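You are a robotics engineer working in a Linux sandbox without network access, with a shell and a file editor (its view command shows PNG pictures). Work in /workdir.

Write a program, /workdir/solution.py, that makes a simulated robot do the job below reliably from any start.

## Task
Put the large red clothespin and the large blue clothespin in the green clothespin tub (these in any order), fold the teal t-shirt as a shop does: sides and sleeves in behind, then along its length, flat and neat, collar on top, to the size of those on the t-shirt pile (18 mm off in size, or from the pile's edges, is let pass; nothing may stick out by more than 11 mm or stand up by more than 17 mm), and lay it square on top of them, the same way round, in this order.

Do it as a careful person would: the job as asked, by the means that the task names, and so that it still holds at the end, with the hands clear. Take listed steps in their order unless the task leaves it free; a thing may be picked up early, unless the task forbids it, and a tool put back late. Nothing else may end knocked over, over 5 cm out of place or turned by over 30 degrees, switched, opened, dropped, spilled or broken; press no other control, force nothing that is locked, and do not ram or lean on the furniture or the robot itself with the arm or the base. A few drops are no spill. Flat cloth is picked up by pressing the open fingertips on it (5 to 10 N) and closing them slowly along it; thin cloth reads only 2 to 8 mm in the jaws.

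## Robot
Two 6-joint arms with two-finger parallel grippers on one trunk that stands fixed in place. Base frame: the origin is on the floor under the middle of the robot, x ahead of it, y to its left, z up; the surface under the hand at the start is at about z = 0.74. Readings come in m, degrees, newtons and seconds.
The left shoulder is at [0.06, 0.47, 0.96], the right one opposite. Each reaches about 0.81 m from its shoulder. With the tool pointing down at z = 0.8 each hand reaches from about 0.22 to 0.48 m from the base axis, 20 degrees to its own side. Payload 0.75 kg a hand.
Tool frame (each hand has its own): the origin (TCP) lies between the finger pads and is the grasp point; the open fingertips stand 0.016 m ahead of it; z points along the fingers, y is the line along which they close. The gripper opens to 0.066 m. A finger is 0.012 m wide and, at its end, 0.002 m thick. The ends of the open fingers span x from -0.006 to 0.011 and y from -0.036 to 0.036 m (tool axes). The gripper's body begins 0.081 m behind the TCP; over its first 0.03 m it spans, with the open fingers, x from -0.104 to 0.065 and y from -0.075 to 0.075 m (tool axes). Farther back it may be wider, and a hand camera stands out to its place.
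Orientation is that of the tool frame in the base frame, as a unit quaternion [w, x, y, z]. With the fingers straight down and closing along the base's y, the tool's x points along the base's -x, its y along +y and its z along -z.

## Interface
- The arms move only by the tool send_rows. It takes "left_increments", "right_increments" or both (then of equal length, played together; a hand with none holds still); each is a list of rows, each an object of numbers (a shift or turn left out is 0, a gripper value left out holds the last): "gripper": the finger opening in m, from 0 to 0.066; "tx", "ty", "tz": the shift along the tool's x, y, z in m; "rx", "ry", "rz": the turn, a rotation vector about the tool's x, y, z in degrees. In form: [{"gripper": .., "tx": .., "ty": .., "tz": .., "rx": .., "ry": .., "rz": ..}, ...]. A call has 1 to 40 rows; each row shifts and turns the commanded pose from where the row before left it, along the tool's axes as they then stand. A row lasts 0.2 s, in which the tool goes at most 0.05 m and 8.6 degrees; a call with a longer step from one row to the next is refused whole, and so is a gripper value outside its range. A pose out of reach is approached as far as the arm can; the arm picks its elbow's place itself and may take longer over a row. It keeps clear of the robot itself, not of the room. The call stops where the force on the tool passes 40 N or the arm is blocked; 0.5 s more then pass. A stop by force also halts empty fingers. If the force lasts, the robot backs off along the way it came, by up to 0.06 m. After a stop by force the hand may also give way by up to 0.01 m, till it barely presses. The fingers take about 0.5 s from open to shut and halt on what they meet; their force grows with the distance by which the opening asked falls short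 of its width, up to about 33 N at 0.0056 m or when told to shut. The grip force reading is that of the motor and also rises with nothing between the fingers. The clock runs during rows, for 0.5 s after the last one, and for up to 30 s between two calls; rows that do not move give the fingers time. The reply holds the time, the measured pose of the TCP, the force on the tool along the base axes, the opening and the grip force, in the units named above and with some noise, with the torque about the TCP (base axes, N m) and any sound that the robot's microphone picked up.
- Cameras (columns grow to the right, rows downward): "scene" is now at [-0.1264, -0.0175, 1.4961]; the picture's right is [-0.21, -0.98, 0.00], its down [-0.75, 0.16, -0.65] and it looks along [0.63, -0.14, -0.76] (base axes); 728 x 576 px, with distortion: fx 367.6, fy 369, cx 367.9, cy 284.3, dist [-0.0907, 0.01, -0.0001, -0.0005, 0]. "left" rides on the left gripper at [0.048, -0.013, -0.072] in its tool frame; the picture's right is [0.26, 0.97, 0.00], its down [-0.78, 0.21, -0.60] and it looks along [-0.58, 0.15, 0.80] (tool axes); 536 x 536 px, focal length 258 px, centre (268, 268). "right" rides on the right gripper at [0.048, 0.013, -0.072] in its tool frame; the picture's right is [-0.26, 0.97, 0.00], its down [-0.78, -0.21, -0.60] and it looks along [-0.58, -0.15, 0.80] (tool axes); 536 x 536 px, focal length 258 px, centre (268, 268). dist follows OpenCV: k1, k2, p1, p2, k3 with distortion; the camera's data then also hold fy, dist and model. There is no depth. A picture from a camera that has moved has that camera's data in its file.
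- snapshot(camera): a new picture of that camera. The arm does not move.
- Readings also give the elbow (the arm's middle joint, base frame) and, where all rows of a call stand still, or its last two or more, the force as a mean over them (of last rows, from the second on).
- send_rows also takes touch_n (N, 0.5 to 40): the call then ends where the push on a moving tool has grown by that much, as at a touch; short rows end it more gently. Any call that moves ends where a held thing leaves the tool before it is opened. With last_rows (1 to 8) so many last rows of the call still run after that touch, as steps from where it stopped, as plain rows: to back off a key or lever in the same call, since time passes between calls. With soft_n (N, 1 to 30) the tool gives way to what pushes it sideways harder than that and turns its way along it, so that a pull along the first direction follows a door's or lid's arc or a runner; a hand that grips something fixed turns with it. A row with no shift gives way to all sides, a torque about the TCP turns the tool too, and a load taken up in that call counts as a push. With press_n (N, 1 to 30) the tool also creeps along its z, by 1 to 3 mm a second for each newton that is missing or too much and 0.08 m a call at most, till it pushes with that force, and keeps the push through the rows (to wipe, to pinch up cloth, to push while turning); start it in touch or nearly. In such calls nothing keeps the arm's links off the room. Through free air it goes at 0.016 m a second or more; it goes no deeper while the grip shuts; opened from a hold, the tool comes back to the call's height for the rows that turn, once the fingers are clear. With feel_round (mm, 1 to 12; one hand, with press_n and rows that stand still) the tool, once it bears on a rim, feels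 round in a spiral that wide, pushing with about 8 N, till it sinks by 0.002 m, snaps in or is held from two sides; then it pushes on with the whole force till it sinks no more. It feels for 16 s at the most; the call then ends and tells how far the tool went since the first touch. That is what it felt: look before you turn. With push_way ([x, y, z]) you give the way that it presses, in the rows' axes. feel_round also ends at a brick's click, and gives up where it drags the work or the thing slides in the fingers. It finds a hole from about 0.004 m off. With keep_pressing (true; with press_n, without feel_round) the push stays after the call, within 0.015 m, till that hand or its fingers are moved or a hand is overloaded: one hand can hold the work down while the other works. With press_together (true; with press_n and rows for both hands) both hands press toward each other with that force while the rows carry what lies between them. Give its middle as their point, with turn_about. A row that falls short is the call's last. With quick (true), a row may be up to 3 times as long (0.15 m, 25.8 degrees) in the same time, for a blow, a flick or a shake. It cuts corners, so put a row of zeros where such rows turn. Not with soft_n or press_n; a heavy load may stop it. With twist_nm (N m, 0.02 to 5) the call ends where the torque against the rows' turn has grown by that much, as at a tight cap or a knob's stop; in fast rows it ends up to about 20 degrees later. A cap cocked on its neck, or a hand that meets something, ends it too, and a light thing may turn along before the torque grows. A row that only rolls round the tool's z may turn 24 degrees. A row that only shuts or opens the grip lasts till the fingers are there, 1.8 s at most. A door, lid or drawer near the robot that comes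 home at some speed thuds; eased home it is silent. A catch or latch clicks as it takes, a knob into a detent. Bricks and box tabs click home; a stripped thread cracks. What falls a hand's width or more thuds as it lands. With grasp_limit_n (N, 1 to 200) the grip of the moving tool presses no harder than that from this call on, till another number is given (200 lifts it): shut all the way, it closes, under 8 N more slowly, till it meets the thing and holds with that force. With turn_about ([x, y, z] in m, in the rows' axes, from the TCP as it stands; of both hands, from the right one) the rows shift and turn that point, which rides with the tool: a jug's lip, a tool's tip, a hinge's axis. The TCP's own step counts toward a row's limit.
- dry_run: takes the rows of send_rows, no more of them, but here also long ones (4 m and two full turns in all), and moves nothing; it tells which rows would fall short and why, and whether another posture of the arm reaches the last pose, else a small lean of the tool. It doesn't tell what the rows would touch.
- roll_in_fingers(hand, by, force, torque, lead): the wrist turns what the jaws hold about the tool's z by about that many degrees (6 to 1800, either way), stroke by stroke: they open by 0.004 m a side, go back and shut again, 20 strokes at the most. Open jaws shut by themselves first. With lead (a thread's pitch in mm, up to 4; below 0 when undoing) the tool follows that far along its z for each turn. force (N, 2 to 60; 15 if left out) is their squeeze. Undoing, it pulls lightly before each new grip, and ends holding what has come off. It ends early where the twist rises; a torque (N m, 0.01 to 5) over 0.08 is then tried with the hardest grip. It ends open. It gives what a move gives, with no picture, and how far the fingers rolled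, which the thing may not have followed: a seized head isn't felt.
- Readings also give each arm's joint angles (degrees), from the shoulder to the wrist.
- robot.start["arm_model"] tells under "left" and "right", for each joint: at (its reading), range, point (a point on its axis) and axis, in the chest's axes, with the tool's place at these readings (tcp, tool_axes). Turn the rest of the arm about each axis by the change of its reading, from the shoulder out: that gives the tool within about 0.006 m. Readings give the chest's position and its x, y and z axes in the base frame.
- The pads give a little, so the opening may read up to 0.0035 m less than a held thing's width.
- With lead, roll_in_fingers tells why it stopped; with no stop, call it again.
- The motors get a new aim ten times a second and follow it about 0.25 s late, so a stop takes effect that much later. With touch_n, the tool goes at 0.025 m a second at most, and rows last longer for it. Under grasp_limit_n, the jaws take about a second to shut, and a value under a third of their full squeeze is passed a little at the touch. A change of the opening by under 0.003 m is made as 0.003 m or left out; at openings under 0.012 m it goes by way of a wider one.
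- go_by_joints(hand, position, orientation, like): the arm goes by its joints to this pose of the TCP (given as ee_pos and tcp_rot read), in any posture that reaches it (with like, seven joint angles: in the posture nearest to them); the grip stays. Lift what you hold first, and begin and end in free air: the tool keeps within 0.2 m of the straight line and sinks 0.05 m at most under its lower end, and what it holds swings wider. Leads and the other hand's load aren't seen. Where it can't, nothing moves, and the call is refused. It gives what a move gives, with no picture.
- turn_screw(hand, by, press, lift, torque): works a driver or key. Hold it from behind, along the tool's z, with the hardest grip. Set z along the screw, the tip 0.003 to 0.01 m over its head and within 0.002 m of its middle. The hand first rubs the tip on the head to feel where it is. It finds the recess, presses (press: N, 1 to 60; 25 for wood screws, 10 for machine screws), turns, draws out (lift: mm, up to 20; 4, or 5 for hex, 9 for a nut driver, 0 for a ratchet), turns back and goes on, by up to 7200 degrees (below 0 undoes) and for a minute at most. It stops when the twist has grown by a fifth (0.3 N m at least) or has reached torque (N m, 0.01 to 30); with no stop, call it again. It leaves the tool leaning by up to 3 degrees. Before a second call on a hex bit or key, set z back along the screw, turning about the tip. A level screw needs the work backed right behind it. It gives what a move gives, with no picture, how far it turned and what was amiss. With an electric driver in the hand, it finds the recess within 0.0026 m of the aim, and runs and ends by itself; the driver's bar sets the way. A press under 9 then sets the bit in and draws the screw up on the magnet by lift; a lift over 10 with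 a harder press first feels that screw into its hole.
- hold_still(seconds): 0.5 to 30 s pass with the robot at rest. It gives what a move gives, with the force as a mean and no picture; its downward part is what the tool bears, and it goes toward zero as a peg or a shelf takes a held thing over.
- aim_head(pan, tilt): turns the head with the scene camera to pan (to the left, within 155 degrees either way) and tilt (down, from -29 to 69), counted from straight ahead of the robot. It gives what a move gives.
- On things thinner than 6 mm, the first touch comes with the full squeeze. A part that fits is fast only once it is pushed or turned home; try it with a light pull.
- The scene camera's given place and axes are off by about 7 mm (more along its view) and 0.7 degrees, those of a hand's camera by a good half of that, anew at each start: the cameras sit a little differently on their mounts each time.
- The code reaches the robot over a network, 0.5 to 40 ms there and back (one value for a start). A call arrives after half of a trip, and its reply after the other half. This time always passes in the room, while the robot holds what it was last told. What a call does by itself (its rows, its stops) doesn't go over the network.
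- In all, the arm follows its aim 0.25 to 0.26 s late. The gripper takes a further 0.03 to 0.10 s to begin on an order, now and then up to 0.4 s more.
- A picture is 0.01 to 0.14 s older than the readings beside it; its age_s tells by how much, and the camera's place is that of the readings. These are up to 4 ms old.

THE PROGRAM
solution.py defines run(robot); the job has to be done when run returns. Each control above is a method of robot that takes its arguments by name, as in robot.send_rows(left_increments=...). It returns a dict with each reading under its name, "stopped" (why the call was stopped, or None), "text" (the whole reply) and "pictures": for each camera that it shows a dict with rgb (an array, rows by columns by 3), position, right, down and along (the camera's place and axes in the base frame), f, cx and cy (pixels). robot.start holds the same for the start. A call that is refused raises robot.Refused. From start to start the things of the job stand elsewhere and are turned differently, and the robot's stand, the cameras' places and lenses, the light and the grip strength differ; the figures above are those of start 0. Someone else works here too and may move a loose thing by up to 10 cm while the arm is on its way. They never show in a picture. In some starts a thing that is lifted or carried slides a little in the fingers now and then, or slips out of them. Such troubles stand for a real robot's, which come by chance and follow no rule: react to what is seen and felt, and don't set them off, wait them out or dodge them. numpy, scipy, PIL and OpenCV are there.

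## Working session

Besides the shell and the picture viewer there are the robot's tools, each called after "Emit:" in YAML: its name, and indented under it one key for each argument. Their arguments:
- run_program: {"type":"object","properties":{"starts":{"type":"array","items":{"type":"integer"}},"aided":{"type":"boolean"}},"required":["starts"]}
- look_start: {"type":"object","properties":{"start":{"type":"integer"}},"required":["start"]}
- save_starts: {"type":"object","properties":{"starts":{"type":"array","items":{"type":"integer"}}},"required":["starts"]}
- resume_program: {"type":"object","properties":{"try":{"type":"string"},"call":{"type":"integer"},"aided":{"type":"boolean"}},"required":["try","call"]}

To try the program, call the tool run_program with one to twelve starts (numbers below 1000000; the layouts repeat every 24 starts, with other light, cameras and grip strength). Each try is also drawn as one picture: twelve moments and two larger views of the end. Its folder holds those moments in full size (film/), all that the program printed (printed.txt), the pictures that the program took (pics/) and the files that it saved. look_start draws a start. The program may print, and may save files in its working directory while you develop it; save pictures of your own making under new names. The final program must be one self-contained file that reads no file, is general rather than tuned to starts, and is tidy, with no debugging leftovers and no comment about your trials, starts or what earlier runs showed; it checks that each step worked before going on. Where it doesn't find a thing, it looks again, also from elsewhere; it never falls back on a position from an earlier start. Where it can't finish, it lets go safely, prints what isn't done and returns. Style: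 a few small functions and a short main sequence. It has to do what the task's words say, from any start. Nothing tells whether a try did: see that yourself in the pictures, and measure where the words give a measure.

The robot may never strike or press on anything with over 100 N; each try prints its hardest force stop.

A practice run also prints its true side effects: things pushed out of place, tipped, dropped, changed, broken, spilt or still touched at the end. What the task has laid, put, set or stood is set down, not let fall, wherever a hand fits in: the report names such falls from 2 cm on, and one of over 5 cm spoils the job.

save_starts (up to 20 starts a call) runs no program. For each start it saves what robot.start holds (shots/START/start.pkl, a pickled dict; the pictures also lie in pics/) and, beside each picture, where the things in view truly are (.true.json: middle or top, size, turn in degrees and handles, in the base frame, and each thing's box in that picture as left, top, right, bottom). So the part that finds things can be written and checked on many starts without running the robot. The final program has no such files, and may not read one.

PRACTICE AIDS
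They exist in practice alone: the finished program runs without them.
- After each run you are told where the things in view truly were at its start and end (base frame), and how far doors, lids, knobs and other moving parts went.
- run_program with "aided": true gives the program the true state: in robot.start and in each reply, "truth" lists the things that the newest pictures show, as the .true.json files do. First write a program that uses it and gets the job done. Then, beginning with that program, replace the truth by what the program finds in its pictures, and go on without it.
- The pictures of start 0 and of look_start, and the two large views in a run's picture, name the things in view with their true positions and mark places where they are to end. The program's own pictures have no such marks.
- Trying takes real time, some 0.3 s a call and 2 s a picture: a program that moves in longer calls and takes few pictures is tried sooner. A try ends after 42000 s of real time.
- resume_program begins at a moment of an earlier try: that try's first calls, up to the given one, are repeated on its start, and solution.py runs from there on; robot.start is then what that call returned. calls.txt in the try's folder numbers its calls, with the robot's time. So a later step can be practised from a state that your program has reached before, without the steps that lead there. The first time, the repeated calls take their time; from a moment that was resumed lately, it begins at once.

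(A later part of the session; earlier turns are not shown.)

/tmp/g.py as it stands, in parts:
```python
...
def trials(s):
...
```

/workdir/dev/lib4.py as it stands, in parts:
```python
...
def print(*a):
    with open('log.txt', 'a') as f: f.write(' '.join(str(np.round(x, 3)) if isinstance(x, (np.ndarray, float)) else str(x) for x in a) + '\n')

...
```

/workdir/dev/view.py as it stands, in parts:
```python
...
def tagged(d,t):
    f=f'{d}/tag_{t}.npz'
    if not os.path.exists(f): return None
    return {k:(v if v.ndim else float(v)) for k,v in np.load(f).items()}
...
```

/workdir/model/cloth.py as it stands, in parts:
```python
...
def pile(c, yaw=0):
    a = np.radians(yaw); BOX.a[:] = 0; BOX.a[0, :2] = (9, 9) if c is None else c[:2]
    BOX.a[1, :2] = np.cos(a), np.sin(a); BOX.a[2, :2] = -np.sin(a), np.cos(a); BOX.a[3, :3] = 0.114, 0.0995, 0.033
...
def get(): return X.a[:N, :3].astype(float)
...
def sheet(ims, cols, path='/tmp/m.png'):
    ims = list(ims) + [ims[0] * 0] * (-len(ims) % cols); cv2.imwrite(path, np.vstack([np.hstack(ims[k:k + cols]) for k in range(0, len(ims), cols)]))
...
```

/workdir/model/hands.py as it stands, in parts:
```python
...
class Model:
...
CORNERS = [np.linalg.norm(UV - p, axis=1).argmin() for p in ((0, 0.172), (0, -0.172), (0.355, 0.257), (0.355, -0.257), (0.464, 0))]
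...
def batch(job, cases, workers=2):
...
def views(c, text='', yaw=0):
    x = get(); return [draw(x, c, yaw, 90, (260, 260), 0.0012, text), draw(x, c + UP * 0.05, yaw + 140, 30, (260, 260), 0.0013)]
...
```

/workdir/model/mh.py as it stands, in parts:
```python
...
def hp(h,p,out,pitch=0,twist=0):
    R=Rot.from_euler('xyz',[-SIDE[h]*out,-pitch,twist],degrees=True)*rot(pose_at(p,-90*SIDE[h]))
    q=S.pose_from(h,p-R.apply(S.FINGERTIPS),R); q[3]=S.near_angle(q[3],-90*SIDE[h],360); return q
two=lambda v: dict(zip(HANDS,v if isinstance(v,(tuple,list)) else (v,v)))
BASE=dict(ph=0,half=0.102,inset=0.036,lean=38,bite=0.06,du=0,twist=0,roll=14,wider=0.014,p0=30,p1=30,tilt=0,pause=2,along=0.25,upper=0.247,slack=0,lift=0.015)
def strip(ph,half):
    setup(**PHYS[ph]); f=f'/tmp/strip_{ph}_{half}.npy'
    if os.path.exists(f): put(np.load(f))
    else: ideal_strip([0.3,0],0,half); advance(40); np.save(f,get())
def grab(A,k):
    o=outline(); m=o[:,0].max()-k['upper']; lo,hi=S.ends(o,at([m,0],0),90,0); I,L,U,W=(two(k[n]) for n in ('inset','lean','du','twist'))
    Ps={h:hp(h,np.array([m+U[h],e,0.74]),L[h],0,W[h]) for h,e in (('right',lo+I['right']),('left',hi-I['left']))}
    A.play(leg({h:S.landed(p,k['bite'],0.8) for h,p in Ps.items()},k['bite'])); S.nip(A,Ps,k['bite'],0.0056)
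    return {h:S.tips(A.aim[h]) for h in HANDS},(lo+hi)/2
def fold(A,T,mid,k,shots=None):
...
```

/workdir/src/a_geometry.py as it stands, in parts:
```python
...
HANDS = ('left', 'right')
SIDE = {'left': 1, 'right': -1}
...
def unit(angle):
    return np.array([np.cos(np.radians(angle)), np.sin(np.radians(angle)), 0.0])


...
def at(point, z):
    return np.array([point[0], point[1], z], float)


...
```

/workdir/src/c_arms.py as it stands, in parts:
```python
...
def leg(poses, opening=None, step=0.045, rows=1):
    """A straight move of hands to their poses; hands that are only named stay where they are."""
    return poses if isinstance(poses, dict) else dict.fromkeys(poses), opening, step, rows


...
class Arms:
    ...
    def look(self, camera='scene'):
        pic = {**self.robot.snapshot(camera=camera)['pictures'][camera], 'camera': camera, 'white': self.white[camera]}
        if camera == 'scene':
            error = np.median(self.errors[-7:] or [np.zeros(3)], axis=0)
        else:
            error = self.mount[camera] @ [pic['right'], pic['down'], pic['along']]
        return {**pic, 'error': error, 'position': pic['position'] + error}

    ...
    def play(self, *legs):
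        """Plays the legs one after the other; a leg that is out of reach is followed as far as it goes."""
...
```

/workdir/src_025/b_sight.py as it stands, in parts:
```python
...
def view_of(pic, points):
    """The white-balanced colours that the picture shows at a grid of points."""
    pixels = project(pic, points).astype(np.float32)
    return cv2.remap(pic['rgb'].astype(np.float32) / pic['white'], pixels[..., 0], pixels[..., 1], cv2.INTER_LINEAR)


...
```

```bash
cd /workdir && cat model/mh.py; echo ------; cat /tmp/s1.py; ls model dev; cat dev/view.py dev/pk.py dev/true.py
```

```text
"""M-hang in a plain frame: strip along +x, hem at x = 0.3, middle line y = 0."""
from hands import *
S.strain=lambda *a:-1
def hp(h,p,out,pitch=0,twist=0):
    R=Rot.from_euler('xyz',[-SIDE[h]*out,-pitch,twist],degrees=True)*rot(pose_at(p,-90*SIDE[h]))
    q=S.pose_from(h,p-R.apply(S.FINGERTIPS),R); q[3]=S.near_angle(q[3],-90*SIDE[h],360); return q
two=lambda v: dict(zip(HANDS,v if isinstance(v,(tuple,list)) else (v,v)))
BASE=dict(ph=0,half=0.102,inset=0.036,lean=38,bite=0.06,du=0,twist=0,roll=14,wider=0.014,p0=30,p1=30,tilt=0,pause=2,along=0.25,upper=0.247,slack=0,lift=0.015)
def strip(ph,half):
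    setup(**PHYS[ph]); f=f'/tmp/strip_{ph}_{half}.npy'
    if os.path.exists(f): put(np.load(f))
    else: ideal_strip([0.3,0],0,half); advance(40); np.save(f,get())
def grab(A,k):
    o=outline(); m=o[:,0].max()-k['upper']; lo,hi=S.ends(o,at([m,0],0),90,0); I,L,U,W=(two(k[n]) for n in ('inset','lean','du','twist'))
    Ps={h:hp(h,np.array([m+U[h],e,0.74]),L[h],0,W[h]) for h,e in (('right',lo+I['right']),('left',hi-I['left']))}
    A.play(leg({h:S.landed(p,k['bite'],0.8) for h,p in Ps.items()},k['bite'])); S.nip(A,Ps,k['bite'],0.0056)
    return {h:S.tips(A.aim[h]) for h in HANDS},(lo+hi)/2
def fold(A,T,mid,k,shots=None):
    L,R=two(k['lean']),two(k['roll']); x=(T['left'][0]+T['right'][0])/2
    def hold(xx,z,part=1,pitch=0,step=0.03): return leg({h:hp(h,np.array([xx,T[h][1]+SIDE[h]*k['wider']*part/2,0.74+z+SIDE[h]*k['tilt']/2*part]),L[h]+R[h]*part,pitch) for h in HANDS},step=step)
    A.play(hold(x,0.08,0.5,step=0.02),hold(x,0.3,1,k['p0']),leg(HANDS,rows=k['pause']))
    if shots is not None: shots+=[draw(get(),np.array([x,0,0.18]),az,el,(260,260),0.0013,'',A.marks()) for az,el in ((0,40),(90,10))]
    c=np.array([x+0.122-k['along'],mid,0]); pile(c,0); s=k['along']-0.255
    over=lambda al,hh,f,step=0.022: hold(c[0]+al+s*(1-f)-0.122,0.041+hh,1,k['p0']+(k['p1']-k['p0'])*f,step)
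    A.play(over(0.255,0.24,0),over(0.235,0.205-k['slack'],0.1),over(0.17,0.15-k['slack'],0.4),over(0.1,0.085-k['slack'],0.8),over(0.045,0.04,1),over(0.022,k['lift'],1,0.015))
    A.play(leg(HANDS,0.024,rows=3),leg(HANDS,rows=2)); return c
def trial(var,shots=None):
    k={**BASE,**var}; strip(k['ph'],k['half']); A=Model(); T,mid=grab(A,k); c=fold(A,T,mid,k,shots); return c,judge(c)
def show(cases,cols=8,hang=False):
    def job(var):
        ims=[]; c,r=trial(var,ims if hang else None); print(var,js(r),flush=True); return ims+views(c,str(var).replace("'",''))[:1+hang]
    sheet(sum(batch(job,cases),[]),cols)
------
import sys; sys.path.insert(0,'/workdir/model')
from mh import *
def job(var):
    k={**BASE,**dict(half=0.098,inset=0.055,upper=0.238,roll=22,lean=32,p0=36,p1=14),**var}
    strip(k['ph'],k['half']); x0=get(); A=Model(); T,mid=grab(A,k); c=fold(A,T,mid,k); x=get(); d=(x-x0)[CORNERS,1]*1000
    print(var,'skew %d'%(d[4]-d[:2].mean()),'hem u',np.round((x[CORNERS[:2],0]-c[0])*1000),js(judge(c)),flush=True)
    return views(c,str(var).replace("'",''))[:1]+[draw(x,c,0,-90,(260,260),0.0012)]
cases=[dict(ph=p,du=(d/2,-d/2),along=a) for p in (0,3) for d,a in ((0,0.25),(0.008,0.25),(0,0.225),(0,0.285))]
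sheet(sum(batch(job,cases),[]),8)
dev:
b.sh
cam.py
chain.py
crop.py
e.py
e014.py
e015.py
e016.py
e017.py
e018.py
e019.py
fake.py
hooks.py
lib0.py
lib1.py
lib2.py
lib3.py
lib4.py
mk.py
mont.py
pk.py
t.py
trailview.py
true.py
truthof.py
view.py
x.py
x025.py

model:
cloth.py
cloth1.py
hands.py
jit.py
mh.py
strip0.npy
strip1.npy
strip2.npy
t1.py
t2.py
t3.py
t4.py
t5.py
t6.py
t7.py
zl.py
"""view.py run starts tags [x0 x1 y0 y1 res z]: top views of tagged pictures, one row a start"""
import sys, glob, os; sys.path.insert(0,'/workdir/dev')
from cam import *
def tagged(d,t):
    f=f'{d}/tag_{t}.npz'
    if not os.path.exists(f): return None
    return {k:(v if v.ndim else float(v)) for k,v in np.load(f).items()}
def panel(d,t,box):
    x0,x1,y0,y1,res,z=box; raw=t.startswith('@'); p=tagged(d,t.lstrip('@'))
    H,W=len(np.arange(x1,x0,-res)),len(np.arange(y1,y0,-res))
    if p is None: return np.zeros((H,W,3),np.uint8)
    if raw:
        im=p['rgb']
        if im.shape[1]>600: im=im[20:450,150:650]
        im=cv2.resize(im,(W,H),interpolation=cv2.INTER_AREA)
    else:
        im=ortho(p,z,x0,x1,y0,y1,res)
        for x in np.arange(-1,1.01,0.1):
            r=int(round((x1-x)/res)); c=int(round((y1-x)/res))
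            if 0<=r<H: im[r,::6]=(255,0,255)
            if 0<=c<W: im[::6,c]=(255,0,255)
    im=im.copy(); cv2.putText(im,d.split('start')[-1]+' '+t,(3,13),0,0.45,(0,0,0),1,cv2.LINE_AA)
    return im[:,:,::-1]
if __name__=='__main__':
    run=sys.argv[1]; starts=sys.argv[2].split(','); tags=sys.argv[3].split(',')
    box=[0.2,0.8,-0.33,0.33,0.0025,0.745]; cols=int(os.environ.get('COLS',0))
    for k,v in enumerate(sys.argv[4:]): box[k]=float(v)
    if starts==['all']: starts=sorted([d.split('start')[-1] for d in glob.glob(f'/workdir/runs/{run}_start*')],key=int)
    ims=[panel(f'/workdir/runs/{run}_start{s}',t,box) for s in starts for t in tags]
    cols=cols or len(tags)
    while len(ims)%cols: ims.append(np.zeros_like(ims[0]))
    cv2.imwrite('/tmp/m.png',np.vstack([np.hstack(ims[k:k+cols]) for k in range(0,len(ims),cols)]))
"""pk.py run starts tags: packets in the pile's frame (last seen pile pose before the lay)"""
import sys,re; sys.path.insert(0,'/workdir/dev')
from view import *
import types
S=types.ModuleType('S'); exec(''.join(open(f'/workdir/src/{f}.py').read() for f in ('a_geometry','b_sight')),S.__dict__)
run=sys.argv[1]; starts=sys.argv[2].split(','); tags=sys.argv[3].split(','); res=float(os.environ.get('RES',0.0014)); half=int(0.165/res)
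if starts==['all']: starts=sorted([d.split('start')[-1] for d in glob.glob(f'/workdir/runs/{run}_start*')],key=int)
ims=[]
for s in starts:
    d=f'/workdir/runs/{run}_start{s}'; log=open(d+'/log.txt').read()
    if '>> lay_on_pile' not in log: continue
    for t in tags:
        p=tagged(d,t); im=np.zeros((2*half+1,2*half+1,3),np.uint8)
        if p is not None:
            i=log.index(f'snap scene {t} '); c,yaw=eval(re.findall(r'<< box (.*)',log[:i])[-1]); m=re.search(r'top=(\S+)',log[i:log.index('\n',i)])
            g=S.square(half,res); pts=S.at(c,0.795)-g[...,:1]*S.unit(yaw)-g[...,1:2]*S.unit(yaw+90)
            im=np.clip(S.view_of(p,pts)*250,0,255).astype(np.uint8)[:,:,::-1].copy()
            a,b=int(0.122/res),int(0.1075/res)
            for y in (-a,a): im[half+y,half-b:half+b:4]=(255,0,255)
            for x in (-b,b): im[half-a:half+a:4,half+x]=(255,0,255)
            cv2.putText(im,f'{s} {t} {m and m[1]}',(2,13),0,0.45,(0,0,200),1,cv2.LINE_AA)
        ims.append(im)
cols=int(os.environ.get('COLS',0)) or len(tags)
while len(ims)%cols: ims.append(np.zeros_like(ims[0]))
cv2.imwrite('/tmp/m.png',np.vstack([np.hstack(ims[k:k+cols]) for k in range(0,len(ims),cols)]))
"""true.py run tag..: the packet's true corners in the orange shirt's true frame"""
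import sys,re,glob,numpy as np
run=sys.argv[1]
U=lambda a:np.array([np.cos(np.radians(a)),np.sin(np.radians(a))])
for tag in sys.argv[2:]:
  rows=[]
  for s in sorted([int(d.split('start')[-1]) for d in glob.glob(f'/workdir/runs/{run}_start*')]):
    L=open(f'/workdir/runs/{run}_start{s}/log.txt').read()
    m=re.search(rf'snap scene {tag} own=(\[\[.*?\]\]) neck=(\[.*?\]) open=\S+ top=(\S+) (\[\[.*?\]\])',L)
    if not m: continue
    P=eval(re.search(rf'PILE {tag} (.*)',L)[1]); c=np.array(P['orange'][0][:2]); a=P['orange'][1]+90
    F=lambda p:np.round((np.array(p)[...,:2]-c)@np.c_[U(a),U(a+90)]*1000).astype(int)
    b=eval(re.findall(r'<< box (.*)',L[:m.start()])[-1])
    k=F(eval(m[4])); k=k[np.argsort(np.arctan2(k[:,1],k[:,0]))]
    print(tag,s,'corners',k.tolist(),'hem',F(eval(m[1]))[:2].tolist(),'neck',F(eval(m[2])),'top',m[3],'| seen',F(b[0]),round(b[1]-a,1),'yellow',F(P['yellow'][0]) if 'yellow' in P else '')
```

```bash
cd /workdir && export OMP_NUM_THREADS=1 OPENBLAS_NUM_THREADS=1 && cat > /tmp/s2.py <<'EOF'
import sys; sys.path.insert(0,'/workdir/model')
from mh import *
def job(var):
    k={**BASE,**dict(half=0.098,inset=0.05,upper=0.238,roll=22,lean=36,p0=36,p1=14,along=0.278),**var}
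    strip(k['ph'],k['half']); x0=get(); A=Model(); T,mid=grab(A,k); c=fold(A,T,mid,k); x=get(); d=(x-x0)[CORNERS,1]*1000
    print(var,'skew %d'%(d[4]-d[:2].mean()),'neck %d hem %d'%(d[4],d[:2].mean()),'hem u',np.round((x[CORNERS[:2],0]-c[0])*1000),flush=True)
    return views(c,str(var).replace("'",''))[:1]
cases=[dict(ph=p,**v) for p in (0,3) for v in (dict(),dict(tilt=0.02),dict(tilt=-0.02),dict(du=(0.005,-0.005)),dict(twist=(10,10)),dict(twist=(10,-10)),dict(lean=(28,44)),dict(inset=(0.04,0.06)))]
sheet(sum(batch(job,cases),[]),8)
EOF
time python3 /tmp/s2.py; cat model/hands.py | head -80
```

```text
{'ph': 0} skew 5 neck -1 hem -7 hem u [114. 117.]
{'ph': 0, 'tilt': 0.02} skew -2 neck -1 hem 0 hem u [108. 114.]
{'ph': 0, 'du': (0.005, -0.005)} skew 27 neck 14 hem -13 hem u [118. 113.]
{'ph': 0, 'tilt': -0.02} skew 3 neck -4 hem -7 hem u [115. 113.]
{'ph': 0, 'twist': (10, -10)} skew 0 neck 0 hem 0 hem u [114. 114.]
{'ph': 0, 'twist': (10, 10)} skew -21 neck -9 hem 11 hem u [115. 114.]
{'ph': 0, 'inset': (0.04, 0.06)} skew 0 neck 4 hem 4 hem u [116. 111.]
{'ph': 0, 'lean': (28, 44)} skew 0 neck -1 hem 0 hem u [114. 116.]
{'ph': 3, 'tilt': 0.02} skew 2 neck 7 hem 4 hem u [112. 115.]
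{'ph': 3} skew -1 neck 0 hem 1 hem u [116. 117.]
{'ph': 3, 'du': (0.005, -0.005)} skew 21 neck 14 hem -7 hem u [119. 112.]
{'ph': 3, 'tilt': -0.02} skew -16 neck -7 hem 8 hem u [121. 111.]
{'ph': 3, 'twist': (10, 10)} skew -18 neck -6 hem 11 hem u [116. 112.]
{'ph': 3, 'twist': (10, -10)} skew 0 neck 0 hem 0 hem u [115. 115.]
{'ph': 3, 'lean': (28, 44)} skew 1 neck 1 hem 0 hem u [116. 118.]
{'ph': 3, 'inset': (0.04, 0.06)} skew -7 neck 7 hem 14 hem u [117. 112.]
"""Ideal hands on the cloth model, driven by the program's own legs."""
from cloth import *
import cloth as C, types
S = types.ModuleType('S'); exec(''.join(open(f'/workdir/src/{f}.py').read() for f in ('a_geometry', 'b_sight', 'c_arms', 'd_shirt')), S.__dict__)
unit, at, UP, leg, pose_at, rot, HANDS, SIDE, Rot = S.unit, S.at, S.UP, S.leg, S.pose_at, S.rot, S.HANDS, S.SIDE, S.Rot
Z0 = UP * 0.74
def outline(*a, **k):
    x = get(); im = np.zeros(S.GRID.shape[:2], np.uint8); q = ((x[:, :2] - S.GRID[0, 0, :2])[:, ::-1] / S.CELL * 16).astype(np.int32)
    for t in q[TRI]: cv2.fillConvexPoly(im, t, 1, 8, 4)
    line = max(cv2.findContours(im, cv2.RETR_EXTERNAL, cv2.CHAIN_APPROX_NONE)[0], key=cv2.contourArea)
    return S.GRID[line[:, 0, 1], line[:, 0, 0]]
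S.cloth = outline; S.offset = lambda *a: np.zeros(3)
class Model:
    def __init__(s, slip=0.15, deep=0.012, floor=0.0):
        s.aim = {h: pose_at([0.33, 0.5 * SIDE[h], 1.0], 0) for h in HANDS}; s.now = dict(s.aim); s.open = dict.fromkeys(HANDS, 0.066)
        s.grip = dict.fromkeys(HANDS); s.slip, s.deep, s.t, s.film, s.every, s.floor = slip, deep, 0, [], None, floor
    def pose(s, h): return s.aim[h]
    def width(s, h): return 0.007 if s.grip[h] else s.open[h]
    def holds(s, h): return bool(s.grip[h])
    def look(s, *a): return {}
    def learn(s, *a): pass
    def frame(s, h):
        p = s.now[h]; R = rot(p).as_matrix(); o = p[:3] - Z0
        low = min((o + R @ [x, 0, 0.016])[2] for x in (-0.006, 0.011))
        return o + UP * max(0, s.floor + 0.004 - low), R, low
    def marks(s):
        return [(o + R @ [0.002, 0, 0.016], o + R @ [0.002, 0, -0.05]) for o, R, _ in map(s.frame, HANDS)]
    def tick(s, widths):
        x = get(); rows = []; h0 = PAR.a[0]
        for h in HANDS:
            o, R, low = s.frame(h); g = s.grip[h]; w = s.open[h]; s.open[h] = w2 = w + np.clip(widths[h] - w, -0.0008, 0.0015)
            if g is None and w2 < w - 1e-5 and low < s.floor + 0.006:
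                xs = (-0.005, 0.003, 0.010); zs = [(R @ [k, 0, 0])[2] for k in xs]; pts = []
                for k, z in zip(xs, zs):
                    if z < min(zs) + 0.0045:
                        for side in (-1, 1):
                            layers = bary(o + R @ [k, side * w * (1 - s.slip) / 2, 0.016])
                            pts += [[ids, ws, k, side, len(layers) - n - 0.5, (ws @ x[ids])[2]] for n, (ids, ws) in enumerate(layers)]
                g = s.grip[h] = dict(pts=pts, w=w, fixed=None, n=0) if pts else None
            if g and w2 > 0.008 and w2 > w: g = s.grip[h] = None
            if not g: continue
            g['n'] += 1
            if g['fixed'] is None:
                part = 1 - w2 / g['w']; goals = []
                for ids, ws, k, side, layer, z in g['pts']:
                    p = o + R @ [k, side * ((1 - part) * g['w'] * (1 - s.slip) / 2 + part * layer * h0 * 0.9), 0.016]
                    p[2] = max(s.floor + layer * h0 * (1 - part) + part * h0 * 0.6, z - g['n'] * 0.001); goals.append((ids, ws, p))
                if part < 0.35:
                    q = (x - o) @ R; c = np.mean([p for *_, p in goals], 0); near = np.hypot(*(x - c)[:, :2].T) < 0.3 * w2; X.a[:N, 2][near] += 0.0004; P.a[:N, 2][near] += 0.0004
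                if w2 < 1e-4:
                    q = (x - o) @ R; inside = (abs(q[:, 0] - 0.0025) < 0.0085 + 0.12 * (0.016 - q[:, 2])) & (q[:, 2] < 0.017) & (q[:, 2] > 0.016 - s.deep) & (abs(q[:, 1]) < 0.012)
                    g['fixed'] = [(ids, ws, (p - o) @ R) for ids, ws, p in goals] + [(np.array([i, i, i]), np.array([1.0, 0, 0]), q[i]) for i in np.flatnonzero(inside)]
                rows += goals
            else: rows += [(ids, ws, o + R @ q) for ids, ws, q in g['fixed']]
            if g['fixed'] is None or g.get('last') is None: g['last'] = None
        f = AT.a.view(np.float32); n = len(rows)
        if n:
            ids, ws, goal = (np.array(c) for c in zip(*rows)); key = ids.tobytes()
            start = f[:n, 8:11].copy() if key == getattr(s, 'key', None) else (ws[..., None] * x[ids]).sum(1); s.key = key
            AT.a[:n, :3] = ids * 16; f[:n, 4:7] = ws; f[:n, 8:11] = start; f[:n, 12:15] = (goal - start) * DT / 0.01; f[:n, 16:19] = (1 / (ws ** 2).sum(1))[:, None]
        else: s.key = None
        CNT.a[3] = n * 80; advance(round(0.001 / DT)); s.t += 0.01
        if s.every and round(s.t * 100) % round(s.every * 100) == 0: s.shot(f'{s.t:.1f}')
    def shot(s, name=''): s.film.append((name, get(), s.marks()))
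    def play(s, *legs):
        widths = dict(s.open)
        for poses, opening, step, count in list(legs) + [leg([], rows=2)]:
            goals = {h: s.aim[h] if poses.get(h) is None else poses[h] for h in HANDS}; w0 = dict(widths)
            count = max(count, *(S.rows_needed(s.aim[h], goals[h], step) for h in HANDS))
            if opening == 0: count += 1
            w1 = {h: opening if h in poses and opening is not None else w0[h] for h in HANDS}
            if not any(s.grip.values()) and abs(D.a[:N]).max() < 0.004 * DT and all(w1[h] >= w0[h] or goals[h][2] > 0.775 + s.floor for h in HANDS):
                s.aim.update(goals); s.now = dict(goals); s.open = dict(w1); widths = w1; continue
            for k in np.linspace(0, 1, count * 20 + 1)[1:]:
                for h in HANDS:
                    s.now[h] = s.now[h] + (s.aim[h] + (goals[h] - s.aim[h]) * k - s.now[h]) * 0.1; widths[h] = w0[h] + (w1[h] - w0[h]) * k
                s.tick(widths)
            s.aim.update(goals)
def flat(origin, angle, face=1):
    put(np.array([*origin[:2], PAR.a[0] * (0.53 + 0.53 * TWO)]) + UV[:, :1] * unit(angle) + UV[:, 1:] * unit(angle + 90) * face + PLY[:, None] * UP * face * PAR.a[0] * 0.53)
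real	1m47.993s
user	0m0.546s
sys	0m0.120s
```

```bash
cd /workdir && python3 /tmp/g2.py
```

```text
 0 A span 98 du h  -8.8 p  -2.3 c   7.7 u  -3.2 | c: rot hem -12.9 col  -4.5 all  -3.7 mat   1.4 | u: rot hem  -6.2 col   0.6 off  23.8
 1 A span 98 du h  -9.5 p  -4.1 c   4.9 u  -3.5 | c: rot hem -11.7 col  -7.7 all  -4.5 mat  -2.7 | u: rot hem  -9.3 col   0.8 off  21.7
 1 F span 100 du h  -9.3 p   3.0 c   9.1 u  -4.0 | c: rot hem -12.5 col  -8.1 all  -5.2 mat  -0.1 | u: rot hem  -8.4 col   2.0 off  11.7  SKEW 0 hem [[112, 51], [126, -54]] neck [109  -1]
 3 A span 96 du h -16.5 p  -5.2 c   4.1 u  -8.8 | c: rot hem  -6.7 col  -0.4 all  -1.9 mat   0.9 | u: rot hem  -0.7 col   6.4 off -16.5
 3 B span 98 du h -17.2 p   3.1 c  12.4 u  -7.5 | c: rot hem  -8.8 col  -9.2 all  -5.7 mat   2.6 | u: rot hem  -5.7 col   3.1 off -10.0
 3 C span 96 du h  -8.6 p  -4.7 c  -3.0 u  -8.7 | c: rot hem  -6.1 col  -2.3 all  -2.4 mat  -7.1 | u: rot hem  -5.2 col   6.4 off -15.0
 3 D span 95 du h -13.1 p  -8.5 c  -0.3 u  -8.7 | c: rot hem  -4.8 col  -6.4 all  -4.6 mat  -8.0 | u: rot hem   0.2 col  -2.1 off -22.0
 3 F span 95 du h -10.3 p  -5.3 c   1.3 u  -8.7 | c: rot hem  -5.8 col  -6.1 all  -4.2 mat  -5.7 | u: rot hem  -1.5 col   2.3 off -16.2  SKEW -12 hem [[91, 27], [137, -35]] neck [ 99 -16]
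 4 A span 100 du h -10.1 p  -4.6 c   2.7 u  -1.4 | c: rot hem -10.8 col  -4.1 all  -4.2 mat  -4.7 | u: rot hem  -4.5 col  -1.1 off  11.3
 4 B span 102 du h -13.9 p  -2.8 c   8.3 u  -3.8 | c: rot hem  -6.7 col -11.8 all  -5.9 mat  -2.2 | u: rot hem   0.2 col  -9.2 off  11.0
 4 C span 100 du h  -5.4 p  -3.1 c   0.5 u  -0.8 | c: rot hem  -1.9 col   0.6 all   0.3 mat   1.1 | u: rot hem   4.3 col   5.9 off -11.6
 5 A span 98 du h -13.1 p  -7.6 c   0.9 u -10.1 | c: rot hem  -8.4 col  -5.1 all  -4.0 mat  -6.0 | u: rot hem  -6.1 col   5.5 off  -2.3
 5 B span 97 du h -13.3 p  -0.4 c   8.3 u  -7.6 | c: rot hem -10.3 col  -8.1 all  -6.3 mat  -2.3 | u: rot hem  -4.4 col   1.2 off -16.1
 5 F span 97 du h -10.2 p  -2.2 c   6.4 u  -4.4 | c: rot hem -13.2 col  -8.4 all  -5.1 mat  -2.3 | u: rot hem  -9.3 col   3.2 off   6.0  SKEW -44 hem [[127, 44], [132, -11]] neck [104 -27]
 6 A span 97 du h -13.3 p  -1.9 c   7.9 u  -3.0 | c: rot hem  -4.9 col  -6.6 all  -4.3 mat   0.6 | u: rot hem  -0.8 col  -2.2 off  -9.3
 6 B span 94 du h -10.3 p   9.5 c  18.5 u  -1.9 | c: rot hem  -8.2 col -12.8 all  -6.3 mat   8.1 | u: rot hem  -0.7 col  -4.5 off   1.3
 6 C span 97 du h   0.7 p  -0.7 c   1.5 u  -7.2 | c: rot hem  -5.3 col  -2.6 all  -3.0 mat  -3.7 | u: rot hem  -2.4 col   1.2 off -18.5
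 6 D span 96 du h -13.1 p  -2.0 c  11.0 u  -6.1 | c: rot hem   0.7 col  -9.5 all  -4.2 mat   4.0 | u: rot hem  10.7 col  -5.2 off -32.5
 6 F span 100 du h  -8.7 p   2.6 c  13.1 u  -1.7 | c: rot hem  -3.5 col  -7.7 all  -3.7 mat   6.5 | u: rot hem   2.6 col   1.4 off -17.5  SKEW -9 hem [[125, 27], [137, -67]] neck [100 -29]
 7 A span 95 du h  -9.4 p  -2.7 c   2.7 u  -0.7 | c: rot hem -17.3 col  -5.0 all  -3.8 mat  -3.6 | u: rot hem -17.0 col   1.5 off  34.4
 7 B span 96 du h  -9.9 p   1.7 c  11.4 u  -2.5 | c: rot hem -16.2 col  -8.6 all  -4.8 mat   3.4 | u: rot hem  -8.9 col   0.8 off  14.8
10 A span 100 du h -11.3 p   0.3 c  10.3 u  -7.7 | c: rot hem -14.6 col -12.2 all  -6.0 mat  -0.2 | u: rot hem  -7.6 col  -7.1 off  18.1
10 B span 99 du h -13.2 p   5.3 c  16.3 u  -3.3 | c: rot hem -13.5 col -12.7 all  -7.7 mat   2.9 | u: rot hem  -6.7 col  -5.2 off  10.2
10 C span 102 du h  -4.0 p  -1.5 c   3.9 u  -3.6 | c: rot hem  -3.0 col  -4.1 all  -2.1 mat   0.2 | u: rot hem   2.7 col  -1.1 off  -6.4
10 D span 101 du h -12.1 p  -2.6 c   9.1 u  -4.7 | c: rot hem -16.7 col  -7.9 all  -5.0 mat   0.3 | u: rot hem  -7.4 col  -4.7 off  27.3
10 F span 100 du h  -9.8 p   0.2 c  10.7 u  -6.7 | c: rot hem  -6.8 col  -8.8 all  -5.1 mat   1.7 | u: rot hem  -1.8 col  -1.6 off   2.6  SKEW -52 hem [[136, 79], [116, -18]] neck [ 98 -22]
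15 A span 100 du h -12.9 p  -0.7 c   7.3 u  -4.0 | c: rot hem -12.6 col -10.4 all  -5.2 mat  -1.8 | u: rot hem  -8.3 col  -5.7 off  32.7
15 B span 98 du h -10.6 p   3.2 c  12.8 u  -2.6 | c: rot hem -12.2 col -12.7 all  -5.9 mat   2.6 | u: rot hem  -4.0 col -10.5 off  22.7
15 C span 99 du h  -5.4 p  -1.6 c   3.4 u  -1.4 | c: rot hem  -4.4 col  -3.2 all  -2.3 mat  -0.5 | u: rot hem   1.4 col   0.8 off  -6.2
15 F span 100 du h -10.4 p  -3.0 c   6.2 u  -6.6 | c: rot hem  -7.4 col -11.0 all  -4.4 mat  -1.5 | u: rot hem  -3.2 col  -0.9 off  15.9  SKEW 16 hem [[88, 33], [104, -66]] neck [81  0]
16 A span 94 du h -11.8 p  -3.9 c   5.5 u  -4.9 | c: rot hem  -8.0 col  -9.9 all  -5.5 mat  -3.6 | u: rot hem  -8.4 col  -2.2 off   3.8
16 B span 94 du h  -8.3 p   3.8 c  12.9 u  -5.7 | c: rot hem -10.3 col  -9.4 all  -4.3 mat   5.9 | u: rot hem  -8.6 col   3.8 off  14.3
16 F span 93 du h -10.9 p  -6.5 c   3.9 u  -6.3 | c: rot hem  -6.0 col  -9.2 all  -5.0 mat  -4.3 | u: rot hem  -4.8 col  -1.0 off -12.8  SKEW -70 hem [[118, 83], [140, -76]] neck [ 92 -66]
17 A span 101 du h -14.6 p  -2.9 c   3.1 u  -8.4 | c: rot hem  -8.4 col  -7.4 all  -2.4 mat  -1.1 | u: rot hem  -3.8 col  -7.1 off  24.3
17 B span 100 du h -11.6 p  -2.4 c   6.6 u  -5.5 | c: rot hem  -7.1 col -10.9 all  -4.2 mat  -0.7 | u: rot hem  -3.1 col -11.4 off   9.6
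23 A span 102 du h  -8.8 p  -3.0 c   2.9 u  -5.9 | c: rot hem  -7.5 col  -5.0 all  -3.7 mat  -3.6 | u: rot hem   0.2 col  -1.8 off   2.7
23 F span 98 du h -18.3 p  -4.7 c   4.1 u -17.4 | c: rot hem  -6.7 col  -7.7 all  -5.0 mat  -4.5 | u: rot hem   7.2 col   1.1 off -22.9  SKEW -23 hem [[127, 30], [111, -20]] neck [114 -18]
```

```bash
cd /workdir && export OMP_NUM_THREADS=1 OPENBLAS_NUM_THREADS=1 && cat > /tmp/s3.py <<'EOF'
import sys; sys.path.insert(0,'/workdir/model')
from mh import *
def fold2(A,T,mid,k):
    L,R=two(k['lean']),two(k['roll']); x=(T['left'][0]+T['right'][0])/2; TW,DP=two(k['htw']),k['dp']
    def hold(xx,z,part=1,pitch=0,step=0.03,y=0): return leg({h:hp(h,np.array([xx+SIDE[h]*k['hdu']/2*part,y+T[h][1]+SIDE[h]*k['wider']*part/2,0.74+z+SIDE[h]*k['tilt']/2*part*min(1,z/0.15)]),L[h]+R[h]*part,pitch+SIDE[h]*DP*part,TW[h]*part) for h in HANDS},step=step)
    A.play(hold(x,0.08,0.5,step=0.02),hold(x,0.3,1,k['p0']),leg(HANDS,rows=k['pause']))
    c=np.array([x+0.122-k['along'],mid,0]); pile(c,0); s=k['along']-0.255
    over=lambda al,hh,f,step=0.022: hold(c[0]+al+s*(1-f)-0.122,0.041+hh,1,k['p0']+(k['p1']-k['p0'])*f,step,k['side']*f)
    A.play(over(0.255,0.24,0),over(0.235,0.205-k['slack'],0.1),over(0.17,0.15-k['slack'],0.4),over(0.1,0.085-k['slack'],0.8),over(0.045,0.04,1),over(0.022,k['lift'],1,0.015))
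    A.play(leg(HANDS,0.024,rows=3),leg(HANDS,rows=2)); return c
def job(var):
    k={**BASE,**dict(half=0.098,inset=0.05,upper=0.238,roll=22,lean=36,p0=36,p1=14,along=0.278,htw=0,dp=0,hdu=0,side=0),**var}
    strip(k['ph'],k['half']); x0=get(); A=Model(); T,mid=grab(A,k); c=fold2(A,T,mid,k); x=get(); d=(x-x0)[CORNERS,1]*1000
    print(var,'skew %d'%(d[4]-d[:2].mean()),'neck %d hem %d'%(d[4],d[:2].mean()),'hem u',np.round((x[CORNERS[:2],0]-c[0])*1000),flush=True)
    return views(c,str(var).replace("'",''))[:1]
if __name__=='__main__':
  cases=[dict(ph=p,**v) for p in (0,3) for v in (dict(htw=20),dict(htw=-20),dict(dp=20),dict(dp=-20),dict(hdu=0.025),dict(tilt=0.05),dict(tilt=-0.05),dict(side=0.04))]
  sheet(sum(batch(job,cases),[]),8)
EOF
time python3 /tmp/s3.py
```

```text
{'ph': 0, 'htw': 20} skew 0 neck 9 hem 8 hem u [117. 113.]
{'ph': 0, 'htw': -20} skew 3 neck -11 hem -14 hem u [111. 116.]
{'ph': 0, 'dp': 20} skew 11 neck -8 hem -19 hem u [112. 112.]
{'ph': 0, 'dp': -20} skew -6 neck 1 hem 8 hem u [112. 117.]
{'ph': 0, 'hdu': 0.025} skew -16 neck -37 hem -21 hem u [121. 105.]
{'ph': 0, 'tilt': 0.05} skew 9 neck 5 hem -4 hem u [100. 115.]
{'ph': 0, 'tilt': -0.05} skew -14 neck -11 hem 2 hem u [122. 109.]
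{'ph': 0, 'side': 0.04} skew 18 neck 42 hem 24 hem u [109. 115.]
{'ph': 3, 'htw': 20} skew 3 neck 14 hem 11 hem u [117. 111.]
{'ph': 3, 'htw': -20} skew -2 neck -3 hem -1 hem u [117. 115.]
{'ph': 3, 'dp': 20} skew 8 neck -1 hem -10 hem u [118. 112.]
{'ph': 3, 'dp': -20} skew -12 neck 5 hem 18 hem u [116. 117.]
{'ph': 3, 'hdu': 0.025} skew -16 neck -30 hem -14 hem u [120. 109.]
{'ph': 3, 'tilt': 0.05} skew 39 neck 10 hem -28 hem u [102. 107.]
{'ph': 3, 'tilt': -0.05} skew -18 neck -10 hem 7 hem u [123. 106.]
{'ph': 3, 'side': 0.04} skew 8 neck 45 hem 36 hem u [114. 115.]
real	1m44.953s
user	0m0.538s
sys	0m0.199s
```

```bash
cd /workdir && cat > /tmp/v.py <<'EOF'
import sys; sys.path.insert(0,'/workdir/dev')
from view import *
run,starts,tags=sys.argv[1],sys.argv[2].split(','),sys.argv[3].split(','); sc=float(os.environ.get('SC',1)); ims=[]
for s in starts:
    for t in tags:
        p=tagged(f'/workdir/runs/{run}_start{s}',t)
        im=np.zeros((536,536,3),np.uint8) if p is None else p['rgb']
        if im.shape[1]>600:
            x,y,w=map(int,os.environ.get('CROP','200,180,268').split(',')); im=cv2.resize(im[y:y+w,x:x+w],(536,536),interpolation=cv2.INTER_CUBIC)
        im=cv2.resize(im,None,fx=sc,fy=sc,interpolation=cv2.INTER_AREA)[:,:,::-1].copy(); cv2.putText(im,f'{s} {t}',(3,15),0,0.5,(0,255,255),1); ims.append(im)
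cols=int(os.environ.get('COLS',0)) or len(tags)
while len(ims)%cols: ims.append(np.zeros_like(ims[0]))
cv2.imwrite('/tmp/m.png',np.vstack([np.hstack(ims[k:k+cols]) for k in range(0,len(ims),cols)]))
EOF
SC=0.72 python3 /tmp/v.py 026 15,16,5 FhL,FhR,FpL,FpR,FpS
```

```text
(no output)
```

View /tmp/m.png

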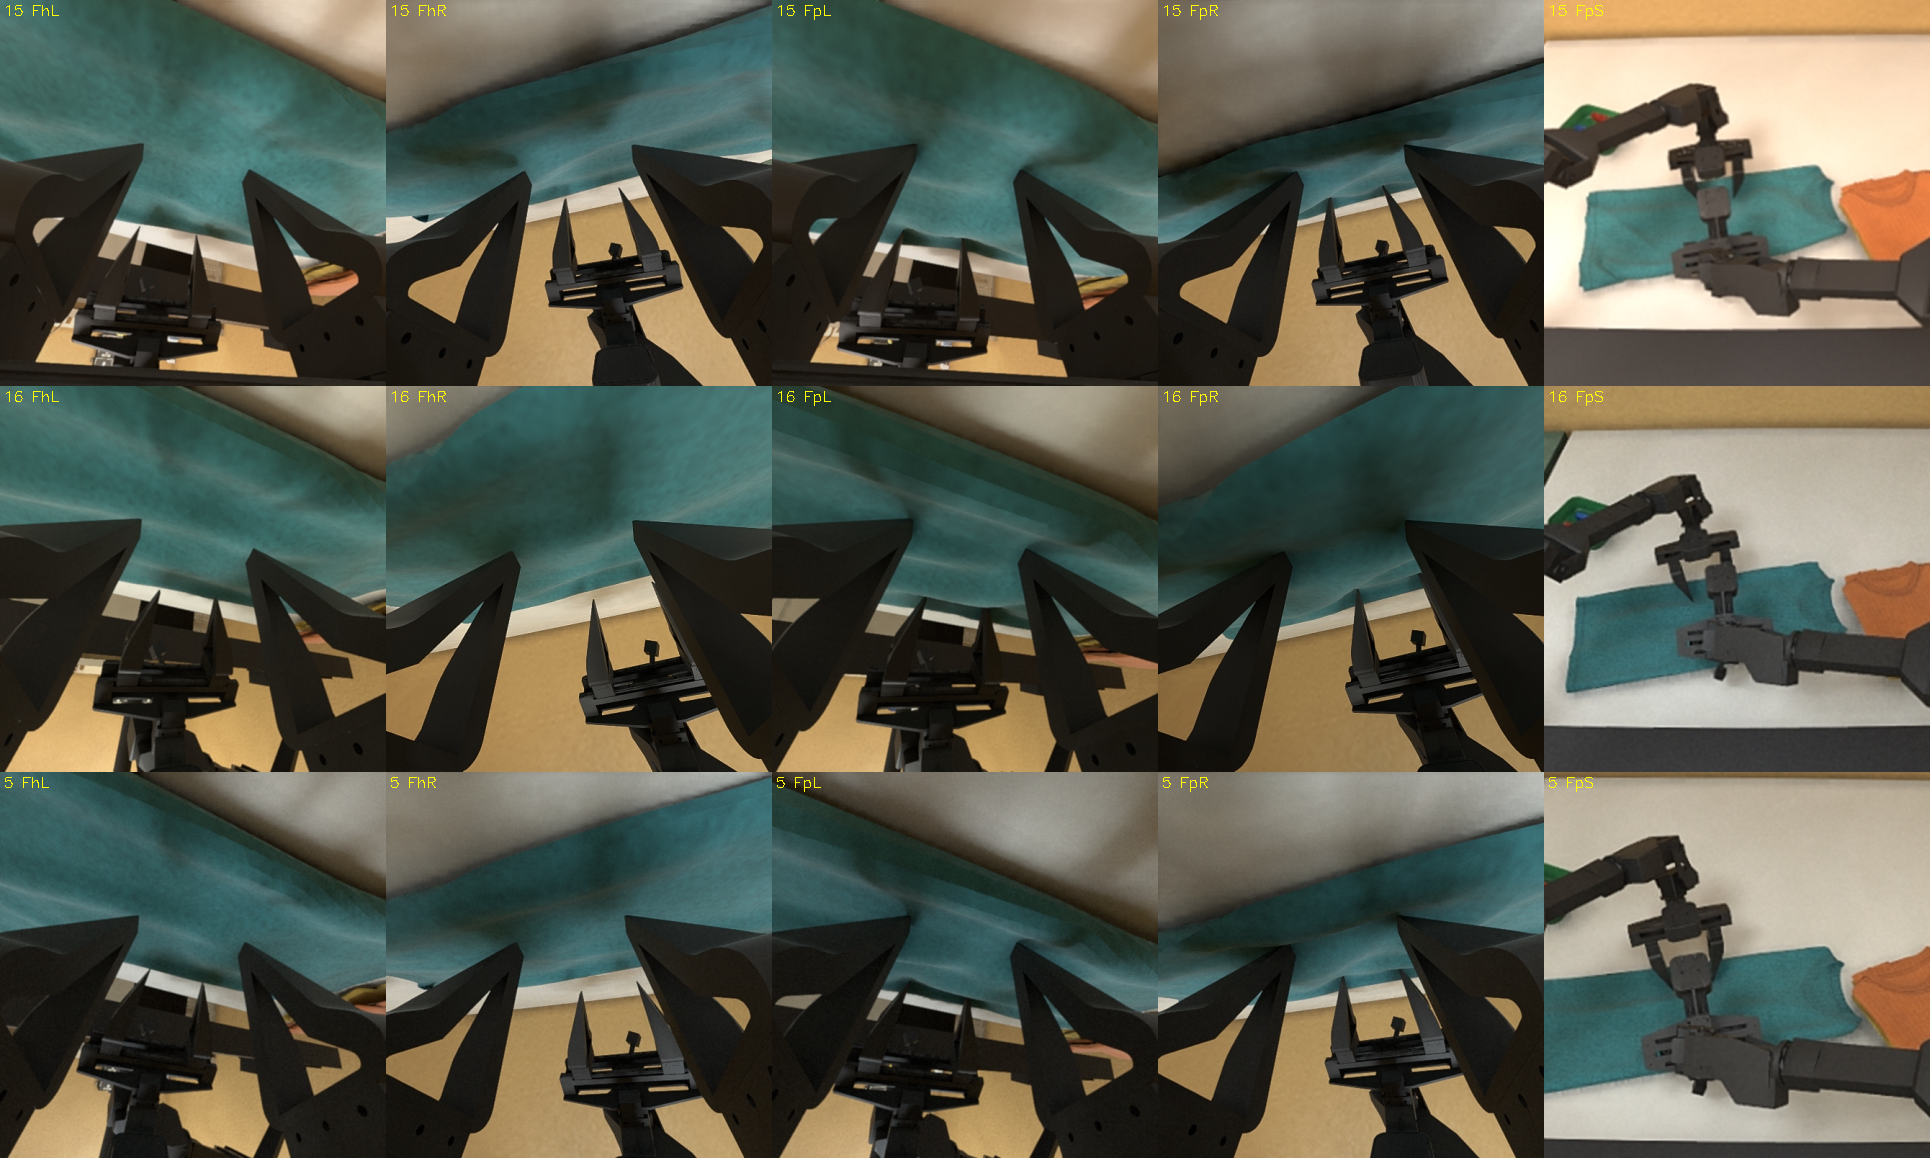

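```bash
cd /workdir && cat > /tmp/m4.py <<'EOF'
import sys; sys.argv=['','026']; sys.path[:0]=['/workdir/dev','/tmp']
from view import *
import types,g,pickle
S=types.ModuleType('S'); exec(''.join(open(f'/workdir/src/{f}.py').read() for f in ('a_geometry','b_sight')),S.__dict__)
from scipy.spatial.transform import Rotation as Rot
def handframe(p,h):
    # tool frame from the hand camera's axes
    sg=S.SIDE[h]; C=np.array([[0.26*sg,0.97,0.0],[-0.78,0.21*sg,-0.60],[-0.58,0.15*sg,0.80]])
    return Rot.align_vectors([p['right'],p['down'],p['along']],C)[0]
if __name__=='__main__':
  ims=[]
  for s in (0,1,3,4,5,6,7,10,15,16,17,23):
    for n,a,c,st,tr in g.trials(s):
      if n!='A': continue
      d=f'/workdir/runs/026_start{s}'; u,v=S.unit(a),S.unit(a+90); p=tagged(d,n+'pS'); res=0.0006
      gv,gu=np.meshgrid(np.arange(0.24,-0.14,-res),np.arange(-0.11,0.11,res),indexing='ij'); pts=S.at(c,0.745)+gu[...,None]*u+gv[...,None]*v
      im=np.clip(S.view_of(p,pts).clip(0)**0.6*250,0,255).astype(np.uint8)[:,:,::-1].copy()
      for h in S.HANDS:
        t=np.array(st['p'][h]['tip'])/1000; P=S.at(c,0)+u*t[0]+v*t[1]+S.UP*t[2]; R=handframe(tagged(d,n+'p'+h[0].upper()),h)
        for q in ([0.002,0.03,0.016],[0.002,-0.03,0.016],[0,0.075,-0.09],[0,-0.075,-0.09],[-0.09,0,-0.09]):
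            w=P+R.apply(np.array(q)-S.FINGERTIPS); w=p['position']+(w-p['position'])*(0.745-p['position'][2])/(w[2]-p['position'][2]); w=w-S.at(c,0.745)
            cv2.circle(im,(int((w@u+0.11)/res),int((0.24-w@v)/res)),3,(0,0,255) if h=='left' else (0,255,255),-1)
      cv2.putText(im,f'{s}{n}',(3,15),0,0.6,(0,0,255),1); ims.append(cv2.resize(im,None,fx=0.85,fy=0.85,interpolation=cv2.INTER_AREA))
  cv2.imwrite('/tmp/m.png',np.vstack([np.hstack(ims[k:k+6]) for k in range(0,len(ims),6)]))
EOF
python3 /tmp/m4.py
```

```text
(no output)
```

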